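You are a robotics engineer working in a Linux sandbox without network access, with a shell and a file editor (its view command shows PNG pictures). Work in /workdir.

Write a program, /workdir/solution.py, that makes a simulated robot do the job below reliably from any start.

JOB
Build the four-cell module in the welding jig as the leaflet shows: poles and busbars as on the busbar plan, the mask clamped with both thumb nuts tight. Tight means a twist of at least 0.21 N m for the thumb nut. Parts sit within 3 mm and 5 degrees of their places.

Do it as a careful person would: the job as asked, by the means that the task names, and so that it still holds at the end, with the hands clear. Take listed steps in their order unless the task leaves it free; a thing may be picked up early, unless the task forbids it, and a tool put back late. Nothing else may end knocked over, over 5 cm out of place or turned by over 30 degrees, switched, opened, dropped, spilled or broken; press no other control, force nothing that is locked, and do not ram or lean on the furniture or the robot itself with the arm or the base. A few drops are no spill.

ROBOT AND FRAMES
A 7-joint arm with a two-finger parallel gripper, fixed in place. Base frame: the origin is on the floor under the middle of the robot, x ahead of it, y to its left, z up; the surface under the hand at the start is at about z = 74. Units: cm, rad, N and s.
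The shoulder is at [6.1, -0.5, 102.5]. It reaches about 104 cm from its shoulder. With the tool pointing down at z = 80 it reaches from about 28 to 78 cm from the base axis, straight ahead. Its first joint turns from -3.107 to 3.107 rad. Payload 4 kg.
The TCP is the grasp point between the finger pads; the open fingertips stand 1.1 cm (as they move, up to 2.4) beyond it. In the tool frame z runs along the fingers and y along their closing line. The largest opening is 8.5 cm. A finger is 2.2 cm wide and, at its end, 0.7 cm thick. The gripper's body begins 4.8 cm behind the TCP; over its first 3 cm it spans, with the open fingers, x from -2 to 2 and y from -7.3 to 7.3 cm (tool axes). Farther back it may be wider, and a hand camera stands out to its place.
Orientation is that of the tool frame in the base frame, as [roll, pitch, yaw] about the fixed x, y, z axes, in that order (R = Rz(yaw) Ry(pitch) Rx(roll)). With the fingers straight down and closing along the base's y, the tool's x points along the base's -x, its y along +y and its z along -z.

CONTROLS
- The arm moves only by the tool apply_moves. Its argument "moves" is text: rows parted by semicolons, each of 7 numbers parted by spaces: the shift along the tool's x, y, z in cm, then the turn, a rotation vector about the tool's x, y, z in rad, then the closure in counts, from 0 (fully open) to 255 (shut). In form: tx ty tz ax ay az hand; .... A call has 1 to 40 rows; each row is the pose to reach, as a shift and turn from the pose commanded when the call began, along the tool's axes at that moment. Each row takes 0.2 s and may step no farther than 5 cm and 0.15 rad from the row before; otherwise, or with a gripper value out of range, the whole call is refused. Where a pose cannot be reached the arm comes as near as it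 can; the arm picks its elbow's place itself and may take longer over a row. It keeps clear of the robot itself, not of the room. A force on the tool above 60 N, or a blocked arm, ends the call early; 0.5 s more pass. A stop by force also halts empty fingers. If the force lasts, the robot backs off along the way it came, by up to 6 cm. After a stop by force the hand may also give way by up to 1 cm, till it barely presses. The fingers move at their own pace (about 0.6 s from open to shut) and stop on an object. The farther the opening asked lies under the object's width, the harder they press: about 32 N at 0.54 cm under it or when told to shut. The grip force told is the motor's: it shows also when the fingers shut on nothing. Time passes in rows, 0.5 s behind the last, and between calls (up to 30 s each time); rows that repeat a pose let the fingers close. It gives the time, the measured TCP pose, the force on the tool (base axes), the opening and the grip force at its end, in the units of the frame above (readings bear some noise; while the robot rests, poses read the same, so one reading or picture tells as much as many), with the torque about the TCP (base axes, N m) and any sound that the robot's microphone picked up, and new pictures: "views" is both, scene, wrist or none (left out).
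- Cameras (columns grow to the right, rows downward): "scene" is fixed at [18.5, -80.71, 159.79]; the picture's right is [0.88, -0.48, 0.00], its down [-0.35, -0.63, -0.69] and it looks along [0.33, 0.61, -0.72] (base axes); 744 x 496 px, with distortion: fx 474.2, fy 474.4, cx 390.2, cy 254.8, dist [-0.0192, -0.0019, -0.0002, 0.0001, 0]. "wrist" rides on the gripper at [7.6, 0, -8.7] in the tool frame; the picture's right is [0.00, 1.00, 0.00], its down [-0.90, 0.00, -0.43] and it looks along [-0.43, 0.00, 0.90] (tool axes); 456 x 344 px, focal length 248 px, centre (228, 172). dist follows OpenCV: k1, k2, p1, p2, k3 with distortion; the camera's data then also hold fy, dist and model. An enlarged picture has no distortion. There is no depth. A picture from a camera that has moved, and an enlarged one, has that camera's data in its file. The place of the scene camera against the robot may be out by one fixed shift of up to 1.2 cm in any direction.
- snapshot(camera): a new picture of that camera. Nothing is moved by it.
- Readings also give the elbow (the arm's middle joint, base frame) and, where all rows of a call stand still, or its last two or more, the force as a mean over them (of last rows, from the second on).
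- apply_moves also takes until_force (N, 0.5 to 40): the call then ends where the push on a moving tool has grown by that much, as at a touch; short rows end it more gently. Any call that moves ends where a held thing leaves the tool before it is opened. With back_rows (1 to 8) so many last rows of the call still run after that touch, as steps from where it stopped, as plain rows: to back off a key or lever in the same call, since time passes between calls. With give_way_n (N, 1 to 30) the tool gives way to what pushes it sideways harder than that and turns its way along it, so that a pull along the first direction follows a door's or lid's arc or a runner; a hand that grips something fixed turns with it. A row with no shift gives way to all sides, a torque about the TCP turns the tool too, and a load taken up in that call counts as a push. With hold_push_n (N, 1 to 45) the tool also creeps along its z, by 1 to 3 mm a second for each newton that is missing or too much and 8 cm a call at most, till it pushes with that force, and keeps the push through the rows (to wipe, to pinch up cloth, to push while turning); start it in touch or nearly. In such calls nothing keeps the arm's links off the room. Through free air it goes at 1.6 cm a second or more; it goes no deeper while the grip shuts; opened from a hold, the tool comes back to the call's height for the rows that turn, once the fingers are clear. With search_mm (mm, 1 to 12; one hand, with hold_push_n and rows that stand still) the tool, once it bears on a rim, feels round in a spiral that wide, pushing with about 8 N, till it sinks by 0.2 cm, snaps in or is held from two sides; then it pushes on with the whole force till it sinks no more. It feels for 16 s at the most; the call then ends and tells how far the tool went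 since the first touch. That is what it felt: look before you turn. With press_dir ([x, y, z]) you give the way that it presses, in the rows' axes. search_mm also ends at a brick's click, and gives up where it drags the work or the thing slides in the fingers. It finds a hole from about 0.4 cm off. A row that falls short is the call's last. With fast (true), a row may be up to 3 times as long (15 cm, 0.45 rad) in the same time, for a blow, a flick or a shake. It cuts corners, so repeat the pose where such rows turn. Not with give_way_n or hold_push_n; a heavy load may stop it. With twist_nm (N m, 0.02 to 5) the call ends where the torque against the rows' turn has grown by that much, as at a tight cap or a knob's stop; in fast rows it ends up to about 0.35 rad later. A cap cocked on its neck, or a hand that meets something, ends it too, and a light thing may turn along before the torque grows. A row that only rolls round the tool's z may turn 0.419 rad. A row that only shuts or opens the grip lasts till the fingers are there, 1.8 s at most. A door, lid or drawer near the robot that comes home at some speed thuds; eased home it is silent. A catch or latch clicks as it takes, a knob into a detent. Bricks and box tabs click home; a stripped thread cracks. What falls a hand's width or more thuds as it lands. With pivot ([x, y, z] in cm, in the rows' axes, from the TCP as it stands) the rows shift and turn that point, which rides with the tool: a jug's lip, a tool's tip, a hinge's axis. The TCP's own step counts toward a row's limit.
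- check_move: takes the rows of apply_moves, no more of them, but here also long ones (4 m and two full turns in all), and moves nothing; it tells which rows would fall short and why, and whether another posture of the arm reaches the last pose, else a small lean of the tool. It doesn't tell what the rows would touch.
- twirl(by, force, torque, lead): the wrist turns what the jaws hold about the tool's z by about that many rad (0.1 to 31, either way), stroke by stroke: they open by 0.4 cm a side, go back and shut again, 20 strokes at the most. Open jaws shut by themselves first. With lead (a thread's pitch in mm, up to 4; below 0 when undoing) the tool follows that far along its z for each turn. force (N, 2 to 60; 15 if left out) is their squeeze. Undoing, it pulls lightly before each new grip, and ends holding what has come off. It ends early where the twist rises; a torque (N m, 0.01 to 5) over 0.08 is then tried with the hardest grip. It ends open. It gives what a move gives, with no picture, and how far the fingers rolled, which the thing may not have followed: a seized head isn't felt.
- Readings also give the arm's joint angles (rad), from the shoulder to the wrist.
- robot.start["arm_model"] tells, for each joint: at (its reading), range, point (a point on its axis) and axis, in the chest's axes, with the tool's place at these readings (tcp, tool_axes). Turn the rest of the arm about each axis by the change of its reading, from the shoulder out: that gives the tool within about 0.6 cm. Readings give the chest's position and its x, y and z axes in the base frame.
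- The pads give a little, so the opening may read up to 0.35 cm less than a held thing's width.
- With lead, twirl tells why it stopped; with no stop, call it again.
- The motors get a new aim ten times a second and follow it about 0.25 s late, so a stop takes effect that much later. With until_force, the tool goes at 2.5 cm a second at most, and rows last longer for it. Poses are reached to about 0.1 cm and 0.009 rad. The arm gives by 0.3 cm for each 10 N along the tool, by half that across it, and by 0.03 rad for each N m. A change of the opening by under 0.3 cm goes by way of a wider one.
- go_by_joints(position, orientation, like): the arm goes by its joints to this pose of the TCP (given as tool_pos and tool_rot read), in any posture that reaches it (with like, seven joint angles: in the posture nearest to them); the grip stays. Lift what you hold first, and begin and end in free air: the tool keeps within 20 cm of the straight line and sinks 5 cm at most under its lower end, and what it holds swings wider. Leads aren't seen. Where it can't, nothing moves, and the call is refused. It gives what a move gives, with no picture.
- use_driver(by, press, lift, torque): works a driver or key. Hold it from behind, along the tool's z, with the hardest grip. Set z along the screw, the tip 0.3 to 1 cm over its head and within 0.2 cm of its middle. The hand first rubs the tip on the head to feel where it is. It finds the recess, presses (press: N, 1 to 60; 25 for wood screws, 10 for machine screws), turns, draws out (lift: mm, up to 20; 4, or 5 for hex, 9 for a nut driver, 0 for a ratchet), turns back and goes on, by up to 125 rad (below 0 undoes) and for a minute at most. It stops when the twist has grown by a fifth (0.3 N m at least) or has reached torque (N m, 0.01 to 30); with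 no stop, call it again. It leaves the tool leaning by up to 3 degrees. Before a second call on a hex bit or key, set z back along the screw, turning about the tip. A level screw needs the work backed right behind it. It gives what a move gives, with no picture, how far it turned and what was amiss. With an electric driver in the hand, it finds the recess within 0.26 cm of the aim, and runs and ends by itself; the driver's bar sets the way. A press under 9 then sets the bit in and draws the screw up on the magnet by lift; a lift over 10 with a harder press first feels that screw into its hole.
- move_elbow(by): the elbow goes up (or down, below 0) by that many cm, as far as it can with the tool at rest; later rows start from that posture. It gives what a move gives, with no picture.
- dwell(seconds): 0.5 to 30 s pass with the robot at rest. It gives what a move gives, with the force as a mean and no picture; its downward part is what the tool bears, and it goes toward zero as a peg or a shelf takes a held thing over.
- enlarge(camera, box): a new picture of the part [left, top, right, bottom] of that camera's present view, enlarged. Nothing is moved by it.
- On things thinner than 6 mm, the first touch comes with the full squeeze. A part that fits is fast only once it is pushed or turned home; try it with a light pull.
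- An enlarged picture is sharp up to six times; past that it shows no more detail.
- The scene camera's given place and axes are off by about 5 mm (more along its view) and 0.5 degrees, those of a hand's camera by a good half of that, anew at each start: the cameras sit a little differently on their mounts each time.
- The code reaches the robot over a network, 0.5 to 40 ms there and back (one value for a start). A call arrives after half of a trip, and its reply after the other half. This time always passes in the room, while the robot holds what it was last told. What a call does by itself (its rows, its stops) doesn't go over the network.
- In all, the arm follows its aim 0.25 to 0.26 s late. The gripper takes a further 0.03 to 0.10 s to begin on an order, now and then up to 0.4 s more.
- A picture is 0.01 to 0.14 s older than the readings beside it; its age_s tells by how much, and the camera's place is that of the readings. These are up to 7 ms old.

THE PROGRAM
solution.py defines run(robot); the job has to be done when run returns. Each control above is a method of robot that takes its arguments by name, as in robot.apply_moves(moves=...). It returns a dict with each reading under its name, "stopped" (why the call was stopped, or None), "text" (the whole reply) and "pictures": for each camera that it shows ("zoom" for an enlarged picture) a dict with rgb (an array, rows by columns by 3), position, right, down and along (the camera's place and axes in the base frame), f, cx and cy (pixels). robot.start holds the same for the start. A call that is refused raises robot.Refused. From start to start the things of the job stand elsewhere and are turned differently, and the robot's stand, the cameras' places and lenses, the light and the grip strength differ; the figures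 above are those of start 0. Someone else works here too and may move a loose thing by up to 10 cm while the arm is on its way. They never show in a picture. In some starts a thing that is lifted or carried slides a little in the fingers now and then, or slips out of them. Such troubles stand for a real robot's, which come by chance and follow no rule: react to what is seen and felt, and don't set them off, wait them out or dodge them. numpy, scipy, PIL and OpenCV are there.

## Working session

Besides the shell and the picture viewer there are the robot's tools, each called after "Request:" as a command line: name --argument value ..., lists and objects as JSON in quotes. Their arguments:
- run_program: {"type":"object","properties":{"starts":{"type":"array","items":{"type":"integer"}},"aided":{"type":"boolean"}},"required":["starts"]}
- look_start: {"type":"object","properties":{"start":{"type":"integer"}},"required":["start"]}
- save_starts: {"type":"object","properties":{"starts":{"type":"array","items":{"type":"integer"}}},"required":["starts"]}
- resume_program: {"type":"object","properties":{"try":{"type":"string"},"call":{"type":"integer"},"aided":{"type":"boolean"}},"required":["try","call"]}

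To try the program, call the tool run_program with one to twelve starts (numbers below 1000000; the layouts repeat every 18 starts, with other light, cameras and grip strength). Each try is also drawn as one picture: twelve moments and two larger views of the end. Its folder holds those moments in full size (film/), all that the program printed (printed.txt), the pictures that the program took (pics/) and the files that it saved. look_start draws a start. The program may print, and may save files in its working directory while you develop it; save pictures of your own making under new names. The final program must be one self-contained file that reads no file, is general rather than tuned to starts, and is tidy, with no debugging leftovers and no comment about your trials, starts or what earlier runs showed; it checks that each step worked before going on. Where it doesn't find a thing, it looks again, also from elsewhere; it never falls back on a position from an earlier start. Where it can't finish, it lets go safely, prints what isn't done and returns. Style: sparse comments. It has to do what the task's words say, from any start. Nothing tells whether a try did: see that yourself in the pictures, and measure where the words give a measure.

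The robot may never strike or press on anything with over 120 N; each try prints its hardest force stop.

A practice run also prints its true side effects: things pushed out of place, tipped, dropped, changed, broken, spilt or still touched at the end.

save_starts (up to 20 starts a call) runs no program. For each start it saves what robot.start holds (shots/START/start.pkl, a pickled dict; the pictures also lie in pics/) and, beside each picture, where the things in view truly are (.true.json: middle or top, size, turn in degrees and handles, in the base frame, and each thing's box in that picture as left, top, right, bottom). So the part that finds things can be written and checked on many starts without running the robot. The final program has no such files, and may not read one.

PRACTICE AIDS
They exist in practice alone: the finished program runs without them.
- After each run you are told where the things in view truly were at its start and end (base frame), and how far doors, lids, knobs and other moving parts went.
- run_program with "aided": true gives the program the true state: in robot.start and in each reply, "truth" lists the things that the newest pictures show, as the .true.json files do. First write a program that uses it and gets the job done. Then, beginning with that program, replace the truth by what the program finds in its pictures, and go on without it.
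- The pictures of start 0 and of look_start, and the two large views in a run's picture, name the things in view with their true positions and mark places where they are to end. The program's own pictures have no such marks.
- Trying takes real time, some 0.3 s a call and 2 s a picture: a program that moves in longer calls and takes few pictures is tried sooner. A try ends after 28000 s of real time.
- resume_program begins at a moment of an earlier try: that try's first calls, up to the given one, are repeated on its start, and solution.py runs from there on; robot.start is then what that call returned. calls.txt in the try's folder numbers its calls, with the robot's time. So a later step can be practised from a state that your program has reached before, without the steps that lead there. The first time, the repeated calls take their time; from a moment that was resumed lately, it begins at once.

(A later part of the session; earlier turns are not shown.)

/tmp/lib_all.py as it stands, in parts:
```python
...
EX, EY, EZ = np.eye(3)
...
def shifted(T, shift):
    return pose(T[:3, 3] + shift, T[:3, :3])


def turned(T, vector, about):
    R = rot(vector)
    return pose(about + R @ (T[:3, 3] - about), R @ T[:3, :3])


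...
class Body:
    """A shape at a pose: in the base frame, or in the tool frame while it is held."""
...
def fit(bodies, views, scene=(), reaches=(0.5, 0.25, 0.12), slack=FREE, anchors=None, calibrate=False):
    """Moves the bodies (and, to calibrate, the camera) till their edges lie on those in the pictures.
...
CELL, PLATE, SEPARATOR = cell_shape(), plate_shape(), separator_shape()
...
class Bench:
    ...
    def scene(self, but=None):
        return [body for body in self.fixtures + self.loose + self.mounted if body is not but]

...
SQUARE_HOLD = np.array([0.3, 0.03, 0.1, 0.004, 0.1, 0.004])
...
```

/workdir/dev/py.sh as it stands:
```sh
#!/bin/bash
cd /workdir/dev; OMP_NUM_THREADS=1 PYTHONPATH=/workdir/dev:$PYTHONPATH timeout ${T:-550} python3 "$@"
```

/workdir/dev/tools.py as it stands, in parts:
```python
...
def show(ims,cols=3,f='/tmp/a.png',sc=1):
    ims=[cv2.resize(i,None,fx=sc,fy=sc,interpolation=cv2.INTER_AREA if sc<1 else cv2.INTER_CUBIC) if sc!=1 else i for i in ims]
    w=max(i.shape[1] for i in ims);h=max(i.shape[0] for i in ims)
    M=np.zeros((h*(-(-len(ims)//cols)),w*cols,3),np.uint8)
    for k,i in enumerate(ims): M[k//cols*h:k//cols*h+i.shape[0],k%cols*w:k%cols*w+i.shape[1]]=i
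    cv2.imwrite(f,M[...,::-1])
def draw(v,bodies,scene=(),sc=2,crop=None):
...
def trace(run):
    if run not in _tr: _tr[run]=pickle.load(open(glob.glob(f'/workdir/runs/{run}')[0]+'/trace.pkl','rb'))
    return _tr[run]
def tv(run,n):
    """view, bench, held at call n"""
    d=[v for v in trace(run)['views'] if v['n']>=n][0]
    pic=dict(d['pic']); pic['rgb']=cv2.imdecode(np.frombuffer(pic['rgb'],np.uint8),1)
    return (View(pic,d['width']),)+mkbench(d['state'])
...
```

```bash
cd /workdir/dev; cat x_dev.py; cat /tmp/q4.py; cat t.sh v.py; cat /tmp/x_nut.py
```

```text
# ================= development tracing (not part of the final program)
import time as _time, pickle as _pickle, traceback as _tb
np.set_printoptions(suppress=True, precision=2, linewidth=200)
_log = open("trace.txt", "w")
_st = dict(n=0, pic=0, depth=0, t=0.0)
def LOG(*a):
    print("%6.1f #%d" % (_st["t"], _st["n"]), " " * _st["depth"], *a, file=_log, flush=True)
def _p(T):
    return "%s r%s" % (T[:3, 3], np.round(np.degrees(rotvec(T[:3, :3])), 1))
_init = Arm.__init__
def _ai(s, robot):
    _st["start"] = dict(arm_model=robot.start["arm_model"], f=robot.start["pictures"]["wrist"]["f"]); _init(s, robot)
Arm.__init__ = _ai
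_send = Arm.send
def _as(s, poses, grips=None, **o):
    r = _send(s, poses, grips, **o)
    if not r and not s.reply["stopped"]:
        LOG("SHORT", len(poses), _p(poses[-1]), "got", _p(s.measured()), s.reply["joint angles"], " | ".join(l for l in s.reply["text"].split("\n") if not l.startswith(("t:", "tool_", "ft_", "moment", "width", "grasp_f", "joint an", "chest"))))
    return r
Arm.send = _as
class _Robot:
    def __init__(s, r): s.r, s.start, s.Refused = r, r.start, r.Refused
    def __getattr__(s, name):
        def call(**k):
            _st["n"] += 1
            r = getattr(s.r, name)(**k)
            _st["t"] = r.get("t", _st["t"])
            if name in ("snapshot", "enlarge"):
                _st["pic"] += 1
            else:
                opts = {a: b for a, b in k.items() if a != "moves"}
                if r.get("stopped") or "heard" in r["text"] or "reach" in r["text"] or name not in ("apply_moves", "dwell") or (opts and name != "dwell" and np.linalg.norm(r.get("ft_force", 0)) > 7):
                    txt = r["text"] if name not in ("apply_moves", "dwell") or (r.get("stopped") and not opts) or "reach" in r["text"] or "heard" in r["text"] else (r["stopped"] or "")[:90]
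                    txt = " | ".join(l for l in txt.split("\n") if not l.startswith(("t:", "tool_", "ft_", "moment", "width", "grasp_f", "joint an", "elbow", "chest")))
                    LOG(name, opts, np.array(r.get("tool_pos", 0)), "F", np.array(r.get("ft_force", 0)), "w", r.get("width"), txt)
            return r
        return call
_views = []
def _wrap(cls, name, after=None, quiet=False):
    old = getattr(cls, name)
    def new(self, *a, **k):
        if not quiet: LOG(name, *[x.shape.name + _p(x.T) if isinstance(x, Body) else x.name if isinstance(x, Shape) else "" for x in a])
        _st["depth"] += not quiet
        t = _time.process_time()
        try:
            r = old(self, *a, **k)
        except Trouble as e:
            if not getattr(e, "seen", 0): LOG("TROUBLE", name, e); e.seen = 1
            raise
        finally:
            _st["depth"] -= not quiet
        if after: after(self, r, *a)
        if quiet and _time.process_time() - t > 4: LOG(name, "cpu %.0f" % (_time.process_time() - t))
        return r
    setattr(cls, name, new)
def _b(b): return (b.shape.name, b.T.copy(), b.held, b.score, getattr(b, "width", 0))
def _state(m):
    B = m.bench
    return dict(fix=View.fix, gain=View.gain, border=B.border, fixtures=[_b(b) for b in B.fixtures], loose=[_b(b) for b in B.loose],
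                mounted=[_b(b) for b in B.mounted], held=m.held and _b(m.held), aim=m.arm.aim, grip=m.arm.grip)
def _keep(m, v, *a):
    c = v.reported
    _views.append(dict(n=_st["n"], pic=dict(rgb=cv2.imencode(".jpg", v.rgb, [cv2.IMWRITE_JPEG_QUALITY, 97, cv2.IMWRITE_JPEG_SAMPLING_FACTOR, cv2.IMWRITE_JPEG_SAMPLING_FACTOR_444])[1].tobytes(), f=v.f, cx=v.centre[0] + .5, cy=v.centre[1] + .5, position=c[:3, 3], along=c[:3, 2], down=c[:3, 1]), width=v.opening, state=_state(m)))
_states = {}
def _mark(m, *a): _states[_st["n"]] = _state(m)
_wrap(Mover, "picture", _keep, True)
def _stock(m, r):
    LOG("fix", _p(View.fix), "ground", m.bench.ground)
    for b in m.bench.scene(): LOG("  ", b.shape.name, _p(b.T), "%.2f" % b.score)
_wrap(Mover, "take_stock", _stock)
_wrap(Bench, "find_parts", None, True)
_seek = seek
def seek(shape, count, views, places, *a):
    t = _time.process_time(); r = _seek(shape, count, views, places, *a)
    if _st["n"] > 50 or len(r) < count: LOG("seek", shape.name, count, len(places), "tumbled" * bool(a[3:4] and a[3]), [_p(b.T) + " %.2f" % b.score for b in r], "cpu %.0f" % (_time.process_time() - t))
    return r
_wrap(Planner, "plan", lambda m, r, body, *a: LOG("plan final", r[2], "open %.1f/%.1f run %.1f lean %.2f/%.2f spin %.2f merit %.2f" % (r[0].opening, r[0].grip.width, r[0].run, lean(body.T @ r[0].grip.T), lean(r[1] @ r[0].grip.T), m.arm.spin(body.T @ r[0].grip.T), r[0].merit), "to", _p(r[1])), True)
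_wrap(Bench, "confirm", lambda m, r, body, *a: LOG("confirm", body.shape.name, r, _p(body.T), "%.2f" % body.score), True)
def _hold(m, v, *a):
    P = inv(m.bench.jig.T) @ v.tool @ m.held.T
    LOG("hold", m.held.T[:3, 3], "pitch %.1f" % np.degrees(np.arctan2(m.held.T[0, 2], -m.held.T[2, 2])), "%.2f" % m.held.score, "jig", P[:3, 3], "up", np.degrees(P[:2, 2]), "yaw %.1f" % np.degrees(np.arctan2(P[1, 0], P[0, 0])), "w", m.arm.width, "F", m.arm.force)
_wrap(Handler, "measure_hold", _hold, True)
for _n in ("take", "set_down", "put_aside", "lay_over"): _wrap(Handler, _n, _mark)
for _n in ("look_again", "search_table"): _wrap(Mover, _n, _mark)
_wrap(Handler, "let_go", lambda m, b, *a: LOG("left at", _p(inv(m.bench.jig.T) @ b.T)), True)
_wrap(Builder, "nut_gap", lambda m, r, nut, seat: LOG("nut gap %.2f score %.2f" % (r, nut.score), "tool", (inv(seat) @ m.arm.measured())[:3, 3]), True)
_wrap(Builder, "give_way", lambda m, r: LOG("give way", r), True)
for _n in ("feel_stud", "hover", "insert", "run_down", "clamp", "reach_for"): _wrap(Builder, _n, _mark)
_wrap(Builder, "lower", lambda m, r, seat, *a: LOG("lowered to %.2f" % m.height(seat)), True)
_wrap(Builder, "best_fit", lambda m, b, body, views, favour: LOG("inspect" if favour < 0.13 else "recheck", b.shape.name, _p(inv(body.seat) @ b.T), "%.2f ev %.0f views %d" % (b.score, b.evidence, len(views))), True)
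_wrap(Builder, "inspect", None, True)
_wrap(Mover, "crossing", lambda m, r, up, down, bows, wanted: wanted > 2 and LOG("low route %.1f" % r[1], len(up), len(down), "top %.0f" % max(P[2, 3] for P in r[0])), True)
_wrap(Builder, "recover", None)
_wrap(Builder, "make_way", None)
_unt = Mover.untwist
def _u(m):
    LOG("UNTWIST", m.arm.reply["joint angles"]); _unt(m); LOG("untwisted", m.arm.reply["joint angles"])
Mover.untwist = _u
_mount = Builder.do_step
def _f(m, *a):
    _mark(m); LOG("STEP", a[0], STEPS[a[0]][0].name, m.arm.reply["joint angles"])
    try: return _mount(m, *a)
    except Trouble as e:
        if not getattr(e, "seen", 0): LOG("TROUBLE mount", e); e.seen = 1
        raise
Builder.do_step = _f
_run = run
def run(robot):
    t = _time.time()
    try:
        _run(_Robot(robot))
    except Exception:
        LOG(_tb.format_exc()); print(_tb.format_exc()[-300:])
    finally:
        LOG("END real %.0f cpu %.0f" % (_time.time() - t, _time.process_time()))
        _pickle.dump(dict(views=_views, states=_states, start=_st.get("start")), open("trace.pkl", "wb"))
from tools import *
import time,sys
from multiprocessing import Pool
C=[('020_57',467,(49.9,-46.2)),('025_100',516,(49,-6.5)),('025_75',484,(49.9,-46.2)),('027_111',494,(49.9,-46.2)),('028_129',549,(49.9,-46.2)),('028_124',502,(57.05,-32.1)),('028_124',704,(62.6,-29.2)),('028_120',555,(41.7,-25.2)),
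 ('020_57',60,(49.9,-46.2)),('025_75',60,(49.9,-46.2)),('027_111',60,(49.9,-46.2)),('028_129',60,(49.9,-46.2))]
C+=[('028_120',n,None) for n in (583,600,634,651,668,696)]+[('028_124',n,None) for n in (474,578,602,622,650)]+[('028_129',n,None) for n in (481,498)]
def case(c):
    run,n,true=c; run=run.replace('_','_start'); t=trace(run)
    if n==60:
        ns=[v['n'] for v in t['views']][19:22]; n=ns[-1]
        vs=[tv(run,k)[0] for k in ns]; B=tv(run,n)[1]; whole=[]; close=vs; mid=apply(B.tray.T,[-6.5,0,.7]); cnt=3
    else:
        ns=[v['n'] for v in t['views'] if v['n']<=n][-8:]
        vs=[tv(run,k)[0] for k in ns]; B=tv(run,n)[1]; whole,close=vs[::2],vs[1::2]; cnt=1
        v=close[-1]; r=v.rays(v.size[None]/2)[0]; mid=v.eye+r*(B.ground+4-v.eye[2])/r[2]
    out='%s %d: '%(run,n)
    for tumbled in (False,True):
      for views,rad in ((close,14),(whole,28)):
        if not views: continue
        t0=time.time()
        f=seek(LINK,cnt,views,B.places(.5,mid,rad,4),B.ground,B.scene(),0.4,tumbled)
        if cnt==3: f=[b for b in f if b.T[2,2]<0.99 or b.score<0.7]
        out+=' | '+' '.join(('TRUE %.2f'%b.score if true and np.linalg.norm(b.middle[:2]-true)<1 else '%s %.2f'%(np.round(b.middle).astype(int),b.score)) for b in f)+' (%.0fs)'%(time.time()-t0)
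    return out
if __name__=='__main__':
    sel=[C[int(k)] for k in sys.argv[1:]] or C
    with Pool(2) as p:
        for o in p.imap(case,sel): print(o,flush=True)
#!/bin/bash
# t.sh run_start 'from' 'to' [maxlines]
sed -n "/$2/,/$3/p" /workdir/runs/${1/_/_start}/trace.txt | sed 's/mean force: [^|]*| //; s/: the force on the tool.*//; s/apply_moves {.until_force.: /uf /; s/  */ /g; s/\[ /[/g; s/ \]/]/g; s/plan final/plan/' | grep -v -E "seek .*\[\] cpu|find_parts cpu" | uniq -f2 | cut -c1-${W:-170} | head -${4:-60}
import sys; sys.path.insert(0,'/workdir/dev')
from tools import *
a=sys.argv[1:]; sc=1.2; cols=3; plain=False; ims=[]
for x in a:
    if x.startswith('s='): sc=float(x[2:])
    elif x.startswith('c='): cols=int(x[2:])
    elif x=='p': plain=not plain
    elif '_' in x: run=x.replace('_','_start')
    else: ims.append(over(run,int(x),sc,plain))
show(ims,min(cols,len(ims)))

def _run(robot):
    m=Builder(robot); B=m.bench; m.take_stock(); arm=m.arm
    seats=m.seats(*STEPS[17])
    seat=m.fetch(NUT,seats); m.hover(seat)
    seat=shifted(seat,THREAD_START*EZ)
    for off,push,mm in ((0,6,4),(0.3,6,5),(-0.35,6,5),(0.5,6,7),(0,9,7),(0.7,6,4)):
        m.line_up(shifted(seat,0.9*EZ+off*arm.aim[:3,0]))
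        m.lower(seat,1)
        a=arm.measured()
        r=arm.send([arm.aim]*3,hold_push_n=push,search_mm=mm)
        LOG("SEARCH",off,push,mm,r,(inv(a)@arm.measured())[:3,3],np.degrees(rotvec((inv(a)@arm.measured())[:3,:3])),"aim",(inv(a)@arm.aim)[:3,3],{k:v for k,v in arm.reply.items() if k not in ("pictures","text","joint angles","chest axes","chest position","elbow")})
        arm.aim=arm.measured(); F=arm.rest(); LOG("F",F,(inv(a)@arm.measured())[:3,3])
        m.measure_hold()
        arm.send([arm.aim]*2); LOG("still",arm.force,(inv(a)@arm.measured())[:3,3])
        m.go([shifted(arm.aim,1.0*EZ)],0.3); LOG("up",arm.force,(inv(a)@arm.measured())[:3,3])
    m.withdraw()
```

```bash
cd /workdir/dev; cat tools.py; W=200 ./t.sh 028_131 'STEP 2' 'put_aside' 70; head -5 ../runs/028_start131/calls.txt | cut -c1-300
```

```text
import sys,pickle,importlib.util,glob
import numpy as np,cv2
np.set_printoptions(suppress=True,precision=3,linewidth=170)
src=''.join(open(f).read() for f in sorted(glob.glob('/workdir/dev/[a-w]_*.py')))
open('/tmp/lib_all.py','w').write(src)
sys.path.insert(0,'/tmp')
from lib_all import *
import lib_all
def load(f,tag=None):
    return [View(d['pic'],d['width']) for d in pickle.load(open(f,'rb')) if tag is None or d['tag']==tag]
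def ortho(v,c,w,h,res=0.03,u=-EY,up=EX,grid=1.0):
    # picture: right=u, up=up, centred at c
    a=(np.arange(int(w/res))+.5)*res-w/2; b=h/2-(np.arange(int(h/res))+.5)*res
    P=np.array(c,float)+a[None,:,None]*u+b[:,None,None]*up
    px,_=v.project(P); im=sample(v.rgb,px).copy(); im[~v.inside(px,0)]=0
    if grid:
        for k in np.arange(-int(w/2/grid),int(w/2/grid)+1):
            x=int((k*grid+w/2)/res); cv2.line(im,(x,0),(x,8 if k%5 else 16),(255,255,0),1)
        for k in np.arange(-int(h/2/grid),int(h/2/grid)+1):
            y=int((h/2-k*grid)/res); cv2.line(im,(0,y),(8 if k%5 else 16,y),(255,255,0),1)
    return im
def show(ims,cols=3,f='/tmp/a.png',sc=1):
    ims=[cv2.resize(i,None,fx=sc,fy=sc,interpolation=cv2.INTER_AREA if sc<1 else cv2.INTER_CUBIC) if sc!=1 else i for i in ims]
    w=max(i.shape[1] for i in ims);h=max(i.shape[0] for i in ims)
    M=np.zeros((h*(-(-len(ims)//cols)),w*cols,3),np.uint8)
    for k,i in enumerate(ims): M[k//cols*h:k//cols*h+i.shape[0],k%cols*w:k%cols*w+i.shape[1]]=i
    cv2.imwrite(f,M[...,::-1])
def draw(v,bodies,scene=(),sc=2,crop=None):
    im=cv2.resize(v.rgb,None,fx=sc,fy=sc,interpolation=cv2.INTER_CUBIC)
    for b in bodies:
        e=Edges(b,v,list(scene)+[x for x in bodies if x not in scene],0.12)
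        if not e.count: continue
        _,m,l=e.misses(0.06)
        for p,n,k in zip(e.pixels,e.normal,l):
            t=np.array([n[1],-n[0]])*1.5; c=(p+.5)*sc-.5
            cv2.line(im,tuple(((c-t)*16).astype(int)),tuple(((c+t)*16).astype(int)),(0,255,0) if k>.4 else (255,0,255),1,cv2.LINE_AA,4)
    return im
def fit_dims(make,P,free,body,views,scene=(),reaches=(0.4,0.25,0.15,0.1,0.1),slack=LEVEL,others=(),calibrate=False):
    P=dict(P); anchor=body.T.copy()
    for reach in reaches:
        body.shape=make(**P)
        if calibrate: fit([body]+list(others),views,scene,(reach,),slack,calibrate=True)
        E=[e for e in (Edges(body,v,scene,reach) for v in views) if e.count]
        D=[]
        for e in E:
            T=body.seen_from(e.view); base=outline(body.shape,T,e.view.eye)[0]
            D.append(np.stack([(outline(make(**{**P,k:P[k]+1e-5}),T,e.view.eye)[0]-base)[e.index]/1e-5 for k in free],2) if len(E)<4 else None) if len(E)<4 else None
        if len(E)>=4:
            sh=[make(**{**P,k:P[k]+1e-5}) for k in free]; D=[]
            for e in E:
                T=body.seen_from(e.view); base=outline(body.shape,T,e.view.eye)[0]
                D.append(np.stack([(outline(s,T,e.view.eye)[0]-base)[e.index]/1e-5 for s in sh],2))
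        for tol in reach*np.array([.7,.45,.3,.25,.25]):
            st=np.r_[slack**-2.,np.full(len(free),4.)]; H=np.diag(st); g=st*np.r_[offset(body.T,anchor,body.shape.middle),np.zeros(len(free))]
            ms=[]
            for e,d in zip(E,D):
                w,m,l=e.misses(tol); pull=e.pull(w); T=body.seen_from(e.view)
                fr=e.view.tool[:3,:3] if body.held else np.eye(3)
                J=np.hstack([pull@fr,np.cross(w-apply(T,body.shape.middle),pull)@fr,np.einsum('ni,nik->nk',pull@T[:3,:3],d)])
                W=e.weight*l**2/(.06**2+e.scale**2); H+=J.T@(J*W[:,None]); g+=J.T@(W*m); ms+=list(m[l>.3])
            s=-np.linalg.solve(H,g)
            body.T=shifted(turned(body.T,s[3:6],body.middle),s[:3])
            for k,x in zip(free,s[6:]): P[k]+=x
            for e,d in zip(E,D): e.points=e.points+d@s[6:]
    body.shape=make(**P); sd=np.sqrt(np.diag(np.linalg.inv(H)))[6:]
    print(', '.join(f'{k}={P[k]:.3f}({x:.3f})' for k,x in zip(free,sd)),'| rms %.3f n %d/%d'%(np.sqrt(np.mean(np.square(ms))),len(ms),sum(e.count for e in E)),body.T[:3,3],np.degrees(rotvec(body.T[:3,:3])))
    return P
ALL={s.name:s for s in (TABLE,WALL,JIG,RACK,TRAY,LEAFLET,PLAN,CELL,PLATE,SEPARATOR,COVER,MASK,NUT,LINK,RED_BAR,BLACK_BAR)}
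ALL.update({'flat cell':CELL,'insulating cover':COVER,'welding mask':MASK})
Z=lambda d:rot(np.radians(d)*EZ)
def world(k):
    View.fix,View.gain,border,L=pickle.load(open(f'/workdir/dev/world{k}.pkl','rb'))
    B=Bench(); B.border=border; B.fixtures=[]
    for n,T,s in L:
        b=Body(ALL[n],T); b.score=s; (B.loose if b.shape in STOCK else B.fixtures).append(b)
    B.table,B.jig,B.tray,B.rack=B.fixtures[:4]
    return B
def around(vs,p,r=9,n=6,px=200):
    out=[]
    for v in vs:
        u,d=v.project(np.array(p,float))
        if v.inside(u,0):
            h=r/d*v.f; M=np.array([[px/2/h,0,px/2-u[0]*px/2/h],[0,px/2/h,px/2-u[1]*px/2/h]]); out.append(cv2.warpAffine(v.rgb,M,(px,px),flags=cv2.INTER_CUBIC))
    return (out+[np.zeros((px,px,3),np.uint8)]*n)[:n]
def mkbody(t):
    b=Body(ALL[t[0]],t[1].copy(),t[2]); b.score=t[3]; b.width=t[4]; return b
def mkbench(s):
    View.fix,View.gain=s['fix'],s['gain']
    B=Bench(); B.border=s['border']; B.fixtures,B.loose,B.mounted=([mkbody(t) for t in s[k]] for k in ('fixtures','loose','mounted'))
    if len(B.fixtures)>3: B.table,B.jig,B.tray,B.rack=B.fixtures[:4]
    return B,(s['held'] and mkbody(s['held']))
_tr={}
def trace(run):
    if run not in _tr: _tr[run]=pickle.load(open(glob.glob(f'/workdir/runs/{run}')[0]+'/trace.pkl','rb'))
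    return _tr[run]
def tv(run,n):
    """view, bench, held at call n"""
    d=[v for v in trace(run)['views'] if v['n']>=n][0]
    pic=dict(d['pic']); pic['rgb']=cv2.imdecode(np.frombuffer(pic['rgb'],np.uint8),1)
    return (View(pic,d['width']),)+mkbench(d['state'])
def over(run,n,sc=1.3,plain=False):
    v,B,h=tv(run,n); bs=[b for b in B.scene() if b.shape is not TABLE]+([h] if h else [])
    im=draw(v,[] if plain else bs,bs,sc); cv2.putText(im,str(n),(3,15),0,.5,(255,255,0),1); return im
def topmap(B,extra=(),sc=4.2):
    im=np.full((int(85*sc),int(130*sc),3),255,np.uint8)
    px=lambda p:np.round(np.stack([(65-p[...,1])*sc,(100-p[...,0])*sc],-1)*16).astype(np.int32)
    cv2.polylines(im,[px(B.border)],True,(0,150,0),1,cv2.LINE_AA,4)
    for r in (72,):
        cv2.polylines(im,[px(np.array([[6.1,-.5,0]+r*heading(a) for a in np.linspace(-1.2,1.2,50)]))],False,(255,0,0),1,cv2.LINE_AA,4)
    C={CELL:(0,0,255),PLATE:(0,0,0),COVER:(255,120,0),NUT:(200,160,0),MASK:(150,0,150),RED_BAR:(255,0,0)}
    for b in B.scene()[1:]+list(extra):
        for k in b.shape.blocks:
            P=apply(b.T,k[:3]+k[3:6]*np.array(list(itertools.product((1,-1),repeat=3))))
            cv2.polylines(im,[cv2.convexHull(px(P))],True,C.get(b.shape,(130,130,130)),1,cv2.LINE_AA,4)
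    return im
class _R: pass
def mk(run,n):
    t=trace(run); r=_R(); am=t['start']['arm_model']
    r.start={'arm_model':am,'chest position':[0,0,102.48],'tool_pos':[45,0,110],'tool_rot':[PI,0,PI],'width':8.5,'joint angles':am['at']}
    S={v['n']:v['state'] for v in t['views']}; S.update(t['states']); k=max(k for k in S if k<=n)
    m=Builder(r); m.bench,m.held=mkbench(S[k]); m.arm.aim=S[k]['aim']; return m
def P_(T): return "%s r%s" % (T[:3, 3].round(2), np.round(np.degrees(rotvec(T[:3, :3])), 1))
 198.4 #120 STEP 2 separator [-0.372, 0.546, -0.152, 1.297, 0.079, 1.302, -0.855]
 198.4 #120 plan True open 2.5/0.3 run 3.4 lean 0.02/0.00 spin -0.15 merit 2.48 to [55.98 -7.83 75.15] r[0.1 0.1 90.]
 198.4 #120 take separator[59.49 10.24 74.75] r[1.1 -0.9 90.2] 
 198.4 #120 plan True open 2.5/0.3 run 3.4 lean 0.02/0.00 spin -0.15 merit 2.48 to [55.98 -7.83 75.15] r[0.1 0.1 90.]
 202.4 #123 confirm separator True [59.58 10.22 74.76] r[0.7 -1.4 90.2] 0.75
 202.4 #124 confirm cell True [40.47 2.88 73.95] r[0. 0. -31.8] 0.83
 202.4 #124 confirm cell True [68.51 8.13 73.95] r[0. -0. 117.4] 0.50
 202.4 #124 plan True open 2.5/0.3 run 3.4 lean 0.02/0.00 spin -0.15 merit 2.48 to [55.98 -7.83 75.15] r[0.1 0.1 90.]
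 207.3 #128 confirm separator True [59.51 10.26 74.77] r[1.6 -1. 90.1] 0.76
 207.3 #128 confirm separator True [59.51 10.25 74.76] r[1.3 -1.2 90.2] 0.81
 212.7 #131 hover 
 212.7 #131 low route 3.5 13 9 top 106
 217.2 #134 hold [-0. 0.02 10.07] pitch 0.8 0.92 jig [0. 3.1 7.97] up [0.88 -0.39] yaw 89.7 w 0.27 F [0. -0.3 -0.7]
 217.2 #134 insert 
 219.7 #137 hold [0.03 0.02 10.06] pitch -0.2 0.92 jig [0.03 3.11 4.9] up [-1.02 -0.28] yaw 89.7 w 0.27 F [0.2 -0.1 -0.8]
 225.7 #140 uf 5.0} [55.89 -7.84 85.34] F [0.8 -1. 0.1] w 0.27 stopped in row 6
 225.7 #140 lowered to 0.13
 228.7 #142 left at [0.1 3.07 0.13] r[-0.8 -1. 89.8]
 235.5 #147 inspect separator [0.06 -0.08 0.14] r[-1.4 -0.4 -0.2] 0.85 ev 92 views 2
 235.5 #147 STEP 3 separator [-0.091, 0.536, 0.148, 1.382, -0.075, 1.232, -1.981]
 235.5 #147 plan True open 2.5/0.3 run 3.4 lean 0.03/0.00 spin -0.22 merit 2.48 to [55.98 -10.91 75.15] r[-0.1 0.1 -90.]
 235.5 #147 take separator[59.53 14.06 74.75] r[1.2 1.2 -90.1] 
 235.5 #147 plan True open 2.5/0.3 run 3.4 lean 0.03/0.00 spin -0.22 merit 2.48 to [55.98 -10.91 75.15] r[-0.1 0.1 -90.]
 241.3 #150 confirm separator True [59.63 14.03 74.77] r[1.6 0.6 -89.9] 0.75
 241.3 #151 confirm cell True [68.58 8.01 73.95] r[-0. 0. 119.4] 0.49
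 241.3 #151 plan True open 2.5/0.3 run 3.4 lean 0.03/0.00 spin -0.22 merit 2.48 to [55.98 -10.91 75.15] r[-0.1 0.1 -90.]
 245.9 #155 confirm separator True [59.51 14.07 74.8] r[0.6 2.1 -90.] 0.81
 245.9 #155 confirm separator True [59.51 14.06 74.77] r[1. 1.5 -90.] 0.85
 251.1 #158 hover 
 251.1 #158 low route 3.5 13 7 top 105
 255.8 #161 hold [0.01 0.02 10.07] pitch -0.0 0.93 jig [-0.05 -0.03 7.91] up [0.3 -0.22] yaw -90.0 w 0.27 F [0.1 0.2 -0.6]
 255.8 #161 insert 
 258.5 #164 hold [0.02 0.02 10.06] pitch -0.3 0.91 jig [-0. -0.02 4.85] up [-0.39 -0.] yaw -89.9 w 0.27 F [0.8 -0.9 -0.1]
 264.8 #167 uf 5.0} [55.93 -10.91 85.15] F [-0.4 -0.1 1.] w 0.27 stopped in row 7
 264.8 #167 lowered to -0.06
 267.8 #169 left at [-0.04 -0.05 -0.06] r[0.1 -0.3 -89.9]
 274.6 #174 inspect separator [-0.02 0.01 0.12] r[1. 0.3 -0.1] 0.85 ev 92 views 2
 274.6 #174 recheck separator [0.06 0.12 0.13] r[0.7 -0.5 0.2] 0.77 ev 70 views 2
 274.6 #174 STEP 4 separator [-0.129, 0.536, 0.143, 1.382, -0.082, 1.225, -1.922]
 274.6 #174 plan True open 2.5/0.3 run 3.4 lean 0.02/0.00 spin -0.30 merit 2.47 to [55.98 -13.99 75.15] r[-0.1 0.1 -90.]
 274.6 #174 take separator[59.56 17.76 74.77] r[0.9 0.7 -90.] 
 274.6 #174 plan True open 2.5/0.3 run 3.4 lean 0.02/0.00 spin -0.30 merit 2.47 to [55.98 -13.99 75.15] r[-0.1 0.1 -90.]
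 280.4 #177 confirm separator True [59.65 17.83 74.78] r[1.8 0.4 -89.6] 0.74
 280.4 #178 confirm cell True [68.53 8.1 73.95] r[0. -0. 118.9] 0.55
 280.4 #178 plan True open 2.5/0.3 run 3.4 lean 0.03/0.00 spin -0.29 merit 2.47 to [55.98 -13.99 75.15] r[-0.1 0.1 -90.]
 285.2 #182 confirm separator True [59.5 17.88 74.78] r[0.9 1.8 -90.] 0.77
 285.2 #182 confirm separator True [59.5 17.87 74.78] r[1.1 1.6 -90.1] 0.82
 290.6 #185 hover 
 290.6 #185 low route 3.5 5 9 top 107
 295.5 #188 hold [-0.67 0.03 11.25] pitch 5.0 0.74 jig [-0.6 -2.91 6.85] up [5.07 -0.25] yaw -90.5 w 0.34 F [0. -0.5 -0.2]
 295.5 #188 insert 
 297.8 #191 hold [-0.63 0.05 11.25] pitch 4.2 0.75 jig [-0.02 -2.91 4.85] up [-0.84 -0.44] yaw -90.2 w 0.34 F [0.2 -0.5 -0.3]
 299.6 #194 hold [-0.56 0.05 11.25] pitch 3.8 0.77 jig [0.03 -3.14 4.84] up [-0.19 0.14] yaw -90.3 w 0.34 F [0.1 -0.4 -0.9]
 301.1 #195 uf 5.0} [55.9 -14.06 91.17] F [0.2 -0.6 1.] w 0.34 stopped in row 5
 301.1 #195 lowered to 4.75
 302.1 #197 hold [-0.64 0.05 11.25] pitch 4.3 0.76 jig [0.05 -3.18 4.72] up [0.25 0.18] yaw -90.3 w 0.34 F [-0.8 0. 0.1]
 303.1 #198 give way False
 305.6 #202 hold [-0.61 0.05 11.25] pitch 4.0 0.79 jig [-0.13 -2.93 5.25] up [-0.31 -0.28] yaw -89.8 w 0.34 F [-0.2 -0.1 -0.2]
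 307.3 #205 hold [-0.61 0.05 11.25] pitch 4.0 0.78 jig [-0.01 -2.99 5.22] up [-0.3 -0.27] yaw -89.7 w 0.34 F [-0.4 -0.7 -0.1]
 310.3 #208 uf 5.75} [55.8 -13.87 91.14] F [-0.1 0.6 1.] w 0.34 stopped in row 5
 310.3 #208 lowered to 4.72
 311.3 #210 hold [-0.62 0.05 11.25] pitch 4.4 0.82 jig [0.06 -3.03 4.74] up [0.28 0.17] yaw -90.2 w 0.34 F [-0.6 0.5 1.2]
 312.3 #211 give way False
 314.8 #215 hold [-0.6 0.04 11.25] pitch 4.2 0.84 jig [0.06 -2.89 5.17] up [-0.13 -0.3] yaw -90.2 w 0.34 F [-0.3 0.1 0.9]
 317.3 #217 uf 6.5} [55.76 -13.88 91.12] F [-0.9 0.3 0.9] w 0.34 stopped in row 6
 317.3 #217 lowered to 4.70
 318.3 #219 hold [-0.54 0.04 11.26] pitch 3.6 0.82 jig [0.07 -2.9 4.7] up [-0.74 -0.28] yaw -90.2 w 0.34 F [-0.2 0.5 0.3]
 319.3 #220 give way False
 321.7 #224 hold [-0.61 0.03 11.25] pitch 4.2 0.85 jig [-0.02 -3.1 5.22] up [0.53 -0.12] yaw -89.7 w 0.34 F [0.5 -0.2 0.]
 323.5 #227 hold [-0.59 0.03 11.25] pitch 4.0 0.87 jig [-0.05 -3.19 5.19] up [-0.03 0.15] yaw -90.2 w 0.34 F [0.7 -0.1 -0.5]
1 1.1 s apply_moves
2 4.3 s apply_moves
3 4.3 s snapshot
4 6.4 s apply_moves
5 6.4 s snapshot
```

```bash
cd /workdir/dev; cat > /tmp/r1.py <<'E'
from tools import *
ims=[]
for n in (188,194):
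    v,B,h=tv('028_start131',n); sc=B.scene()
    ims.append(draw(v,[h],sc,1.5))
    h0=tv('028_start131',161)[2]
    best=None
    for dz in np.arange(0,2.6,.2):
      for p in np.radians([-8,-4,0,4,8]):
        b=Body(SEPARATOR,turned(shifted(h0.T,dz*EZ),p*EY,2*EZ),True); fit([b],[v],sc,(0.3,0.2,0.1),SQUARE_HOLD)
        if b.score>0.72: print(n,'%.1f %.0f'%(dz,np.degrees(p)),b.T[:3,3],'%.1f'%np.degrees(np.arctan2(b.T[0,2],-b.T[2,2])),'%.2f'%b.score,'%.0f'%b.evidence)
        if best is None or b.score>best.score: best=b
    ims.append(draw(v,[best],sc,1.5))
show(ims,2)
E
./py.sh /tmp/r1.py
```

```text
188 0.2 -4 [-0.424  0.033 10.245] 4.3 0.73 56
188 0.4 -8 [-1.167  0.017 10.376] 9.0 0.75 28
188 0.6 -8 [-1.316  0.015 10.55 ] 8.9 0.76 23
188 0.8 -8 [-1.265  0.018 10.764] 8.5 0.76 28
188 1.0 -8 [-1.34   0.011 10.949] 10.2 0.75 18
188 1.0 -4 [-0.624  0.027 11.03 ] 4.6 0.74 48
188 1.2 -8 [-1.258  0.021 11.171] 8.0 0.75 40
188 1.2 -4 [-0.676  0.026 11.233] 5.1 0.75 46
188 1.4 -8 [-1.357  0.018 11.354] 9.0 0.77 33
188 1.4 -4 [-0.726  0.023 11.426] 5.1 0.76 43
188 1.6 -8 [-1.372  0.018 11.554] 8.7 0.77 33
188 1.8 -8 [-1.198  0.021 11.776] 5.9 0.72 43
188 1.8 -4 [-0.839  0.02  11.817] 6.2 0.75 37
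188 2.0 -4 [-0.878  0.023 12.015] 5.1 0.76 44
188 2.2 -8 [-1.422  0.014 12.155] 7.9 0.76 23
194 0.0 -8 [-1.11   0.023  9.982] 7.6 0.75 37
194 0.0 -4 [-0.577  0.045 10.036] 3.7 0.73 59
194 0.0 0 [ 0.126  0.039 10.053] -1.5 0.72 59
194 0.0 4 [ 0.703  0.034 10.009] -6.6 0.72 57
194 0.2 -8 [-1.147  0.02  10.178] 7.8 0.77 32
194 0.2 -4 [-0.584  0.043 10.235] 3.9 0.74 57
194 0.2 4 [ 0.624  0.033 10.229] -4.7 0.72 57
194 0.4 -8 [-1.228  0.015 10.364] 8.8 0.76 24
194 0.4 -4 [-0.605  0.042 10.435] 3.9 0.73 57
194 0.4 0 [ 0.094  0.039 10.454] -0.9 0.73 59
194 0.4 4 [ 0.572  0.033 10.433] -4.0 0.74 58
194 0.6 -8 [-1.259  0.015 10.563] 8.8 0.78 24
194 0.6 -4 [-0.6    0.032 10.634] 4.1 0.74 47
194 0.6 4 [ 0.525  0.031 10.635] -3.6 0.73 58
194 0.8 -8 [-1.266  0.017 10.765] 8.5 0.82 26
194 0.8 -4 [-0.609  0.031 10.834] 4.0 0.77 46
194 0.8 0 [ 0.175  0.038 10.853] -1.5 0.73 60
194 0.8 4 [ 0.472  0.031 10.838] -2.8 0.72 62
194 1.0 -8 [-1.286  0.018 10.963] 8.4 0.80 28
194 1.0 -4 [-0.644  0.036 11.032] 4.0 0.73 53
194 1.2 -8 [-1.323  0.017 11.159] 8.6 0.79 26
194 1.2 -4 [-0.68   0.036 11.23 ] 4.4 0.73 53
194 1.4 -8 [-1.347  0.016 11.357] 8.6 0.79 24
194 1.4 -4 [-0.663  0.038 11.431] 3.9 0.72 55
194 1.6 -8 [-1.369  0.021 11.555] 8.5 0.80 33
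194 1.6 -4 [-0.556  0.039 11.636] 3.0 0.72 58
194 1.6 0 [ 0.271  0.028 11.66 ] -1.4 0.72 62
194 1.8 -8 [-1.471  0.01  11.734] 10.9 0.74 13
194 1.8 -4 [-0.572  0.025 11.84 ] 4.0 0.77 42
194 2.0 -8 [-1.447  0.011 11.945] 9.4 0.75 14
194 2.2 -8 [-1.417  0.015 12.153] 7.9 0.81 24
194 2.4 -8 [-1.416  0.025 12.355] 6.8 0.75 41
```

View /tmp/a.png

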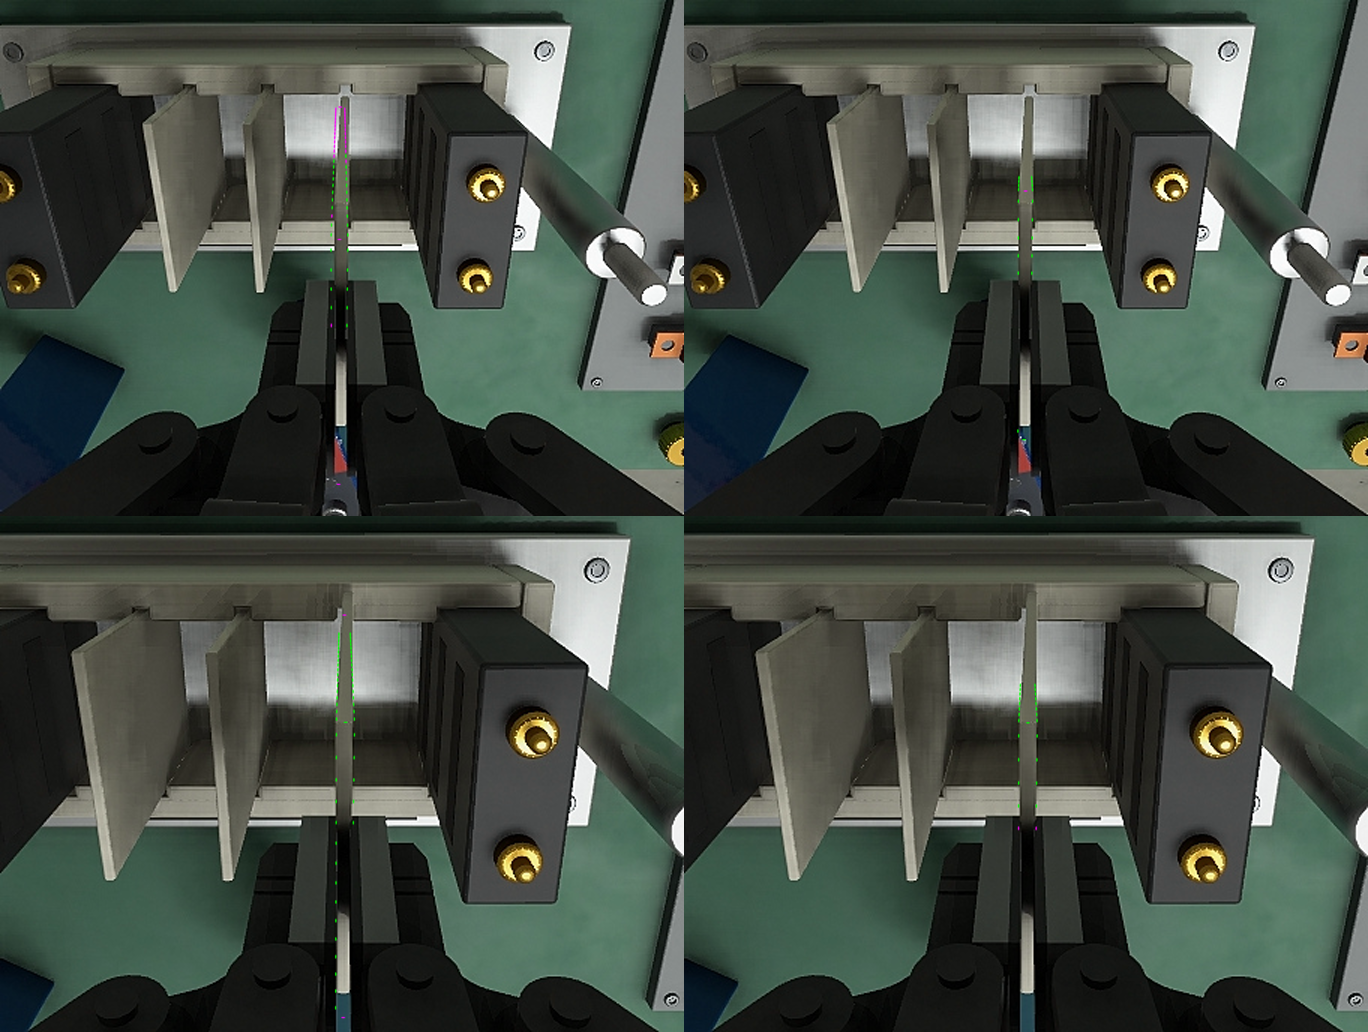

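```bash
cd /workdir/dev; cat > /tmp/r2.py <<'E'
import glob,re,numpy as np
for run in ('025','027','028'):
  for f in sorted(glob.glob(f'/workdir/runs/{run}_*/trace.txt')):
    out=[]; cur=None
    for l in open(f):
        if 'STEP' in l:
            if cur: out.append(cur)
            cur=[None,0] if 'separator' in l else None
        elif cur and ' hold ' in l and cur[0] is None:
            m=re.search(r'hold \[(.*?)\] pitch (\S+) (\S+)',l); v=[float(x) for x in m[1].split()]; cur[0]='%5.2f %5.2f %4.1f'%(v[0],v[2]-10.06,float(m[2]))
        elif cur and 'lowered' in l: cur[1]+=1
    print(f.split('/')[3],' | '.join('%s n%d'%tuple(c) for c in out[:4]))
E
python /tmp/r2.py
```

```text
025_start100  0.01  0.00  0.4 n1 | -0.19 -0.01  1.5 n1 | -0.02  0.00  0.0 n1
025_start72 -0.25  0.00  2.2 n1 | -0.18  0.00  1.9 n1 |  0.03  0.00  0.0 n1
025_start74 -0.10  0.00  0.6 n1 | -0.08  0.00  0.7 n1 | -0.10  0.00  1.1 n1
025_start75  0.07  0.02  0.9 n1 | -0.08  0.00  0.8 n1 |  0.00  0.00  0.3 n1
025_start77  0.17  0.01 -0.5 n4 | -0.08  0.00  0.9 n1 |  0.09  0.01  0.0 n1
025_start80 -0.09  0.01  1.1 n1 | -0.09  0.00  0.8 n1 | -0.05  0.01  1.1 n1
025_start81 -0.14  0.01  1.0 n1 | -0.16  0.00  1.1 n2 | -0.20  0.00  1.1 n1
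025_start83 -0.13  0.00  0.7 n1 | -0.07  0.01  0.5 n1 | -0.13 -0.01 -0.1 n1
025_start86 -0.11  0.00  0.6 n1 | -0.10  0.00  0.4 n1 |  0.00  0.00 -0.0 n1
025_start87  0.05  0.00 -0.2 n1 | -0.19  0.01  2.3 n1 | -0.08  0.01  1.5 n1
025_start89  0.00  0.01  1.0 n1 |  0.11  0.00  0.2 n1 | -0.12  0.00  1.2 n1
025_start91 -0.03  0.00  1.4 n1 |  0.04  0.01  1.5 n2 | -0.08  0.00  1.8 n1
027_start108 -0.12 -0.01  0.2 n1 | -0.16  0.00  1.4 n1 | -0.12  0.00  0.4 n1
027_start109 -0.10  0.01  1.2 n1 | -0.08  0.00  0.7 n1 | -0.13  0.00  0.9 n1
027_start110 -0.05  0.00  0.0 n1 | -0.11  0.00  0.2 n1 | -0.06  0.00  0.8 n1
027_start111 -0.18  1.95  1.5 n1 | -0.02  0.00 -0.0 n1 |  0.01  0.00 -0.1 n1
027_start112 -0.08  0.01  0.8 n1 | -0.09  0.00  0.4 n1 | -0.05  0.00  0.4 n1
027_start113  0.09  0.01  0.2 n1 |  0.11  0.02  0.8 n1 | -0.01  0.00  0.4 n1
027_start114  0.00  0.00  0.2 n1 | -0.10  0.00  1.3 n1 | -0.12  0.00  1.1 n1
027_start115  0.02  0.01  0.2 n1 | -0.11  0.01  1.0 n1 | -0.06  0.01  0.1 n1
027_start116 -0.08  0.01  1.2 n1 | -0.08  0.00  1.2 n4 | -0.07  0.01  1.2 n1
027_start117 -0.14  0.01  1.5 n1 |  0.09  0.00 -0.1 n1 | -0.11  0.01  1.2 n1
027_start118 -0.23 -0.01  0.6 n1 | -0.00  0.00 -0.1 n1 | -0.08  0.01  0.9 n1
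027_start119  0.01  0.00  0.0 n1 | -0.16  0.00  1.2 n1 | -0.37 -0.01  2.7 n1
028_start120  0.02  0.00 -0.1 n1 | -0.04  0.00 -0.0 n1 | -0.10  0.01  1.4 n1
028_start121  0.03  0.01  1.4 n2 | -0.38 -0.01  3.3 n2 | -0.14 -0.01  1.0 n1
028_start122  0.04  0.00  0.2 n1 | -0.07 -0.01  0.5 n1 | -0.07  0.00  0.5 n1
028_start123 -0.17 -0.01  1.5 n1 | -0.23 -0.01  1.3 n1 | -0.14  0.01  1.0 n1
028_start124  0.06  0.01  0.1 n1 | -0.28  0.00  1.9 n1 | -0.38  0.00  2.4 n1
028_start125  0.07  0.00 -0.6 n1 | -0.01  0.00  0.3 n2 | None n0 |  0.01  0.00 -0.3 n2
028_start126 -0.21  0.00  2.0 n1 |  0.12 -0.01 -0.8 n8 | None n0 | -0.15  0.00  0.9 n1
028_start127 -0.05  0.01  0.0 n1 | -0.09  0.00  0.3 n1 | -0.01  0.00 -0.0 n1
028_start128  0.05  0.01  0.7 n1 |  0.47  0.00 -2.4 n1 | -0.03  0.00  0.6 n1
028_start129  0.09  0.00  0.2 n1 | -0.04  0.00 -0.0 n1 | -0.00  0.00  0.0 n1
028_start130 -0.10  0.00  1.3 n1 |  0.10  0.00 -0.1 n1 |  0.05  0.00 -0.1 n1
028_start131 -0.00  0.01  0.8 n1 |  0.01  0.01 -0.0 n1 | -0.67  1.19  5.0 n8 | None n0
```

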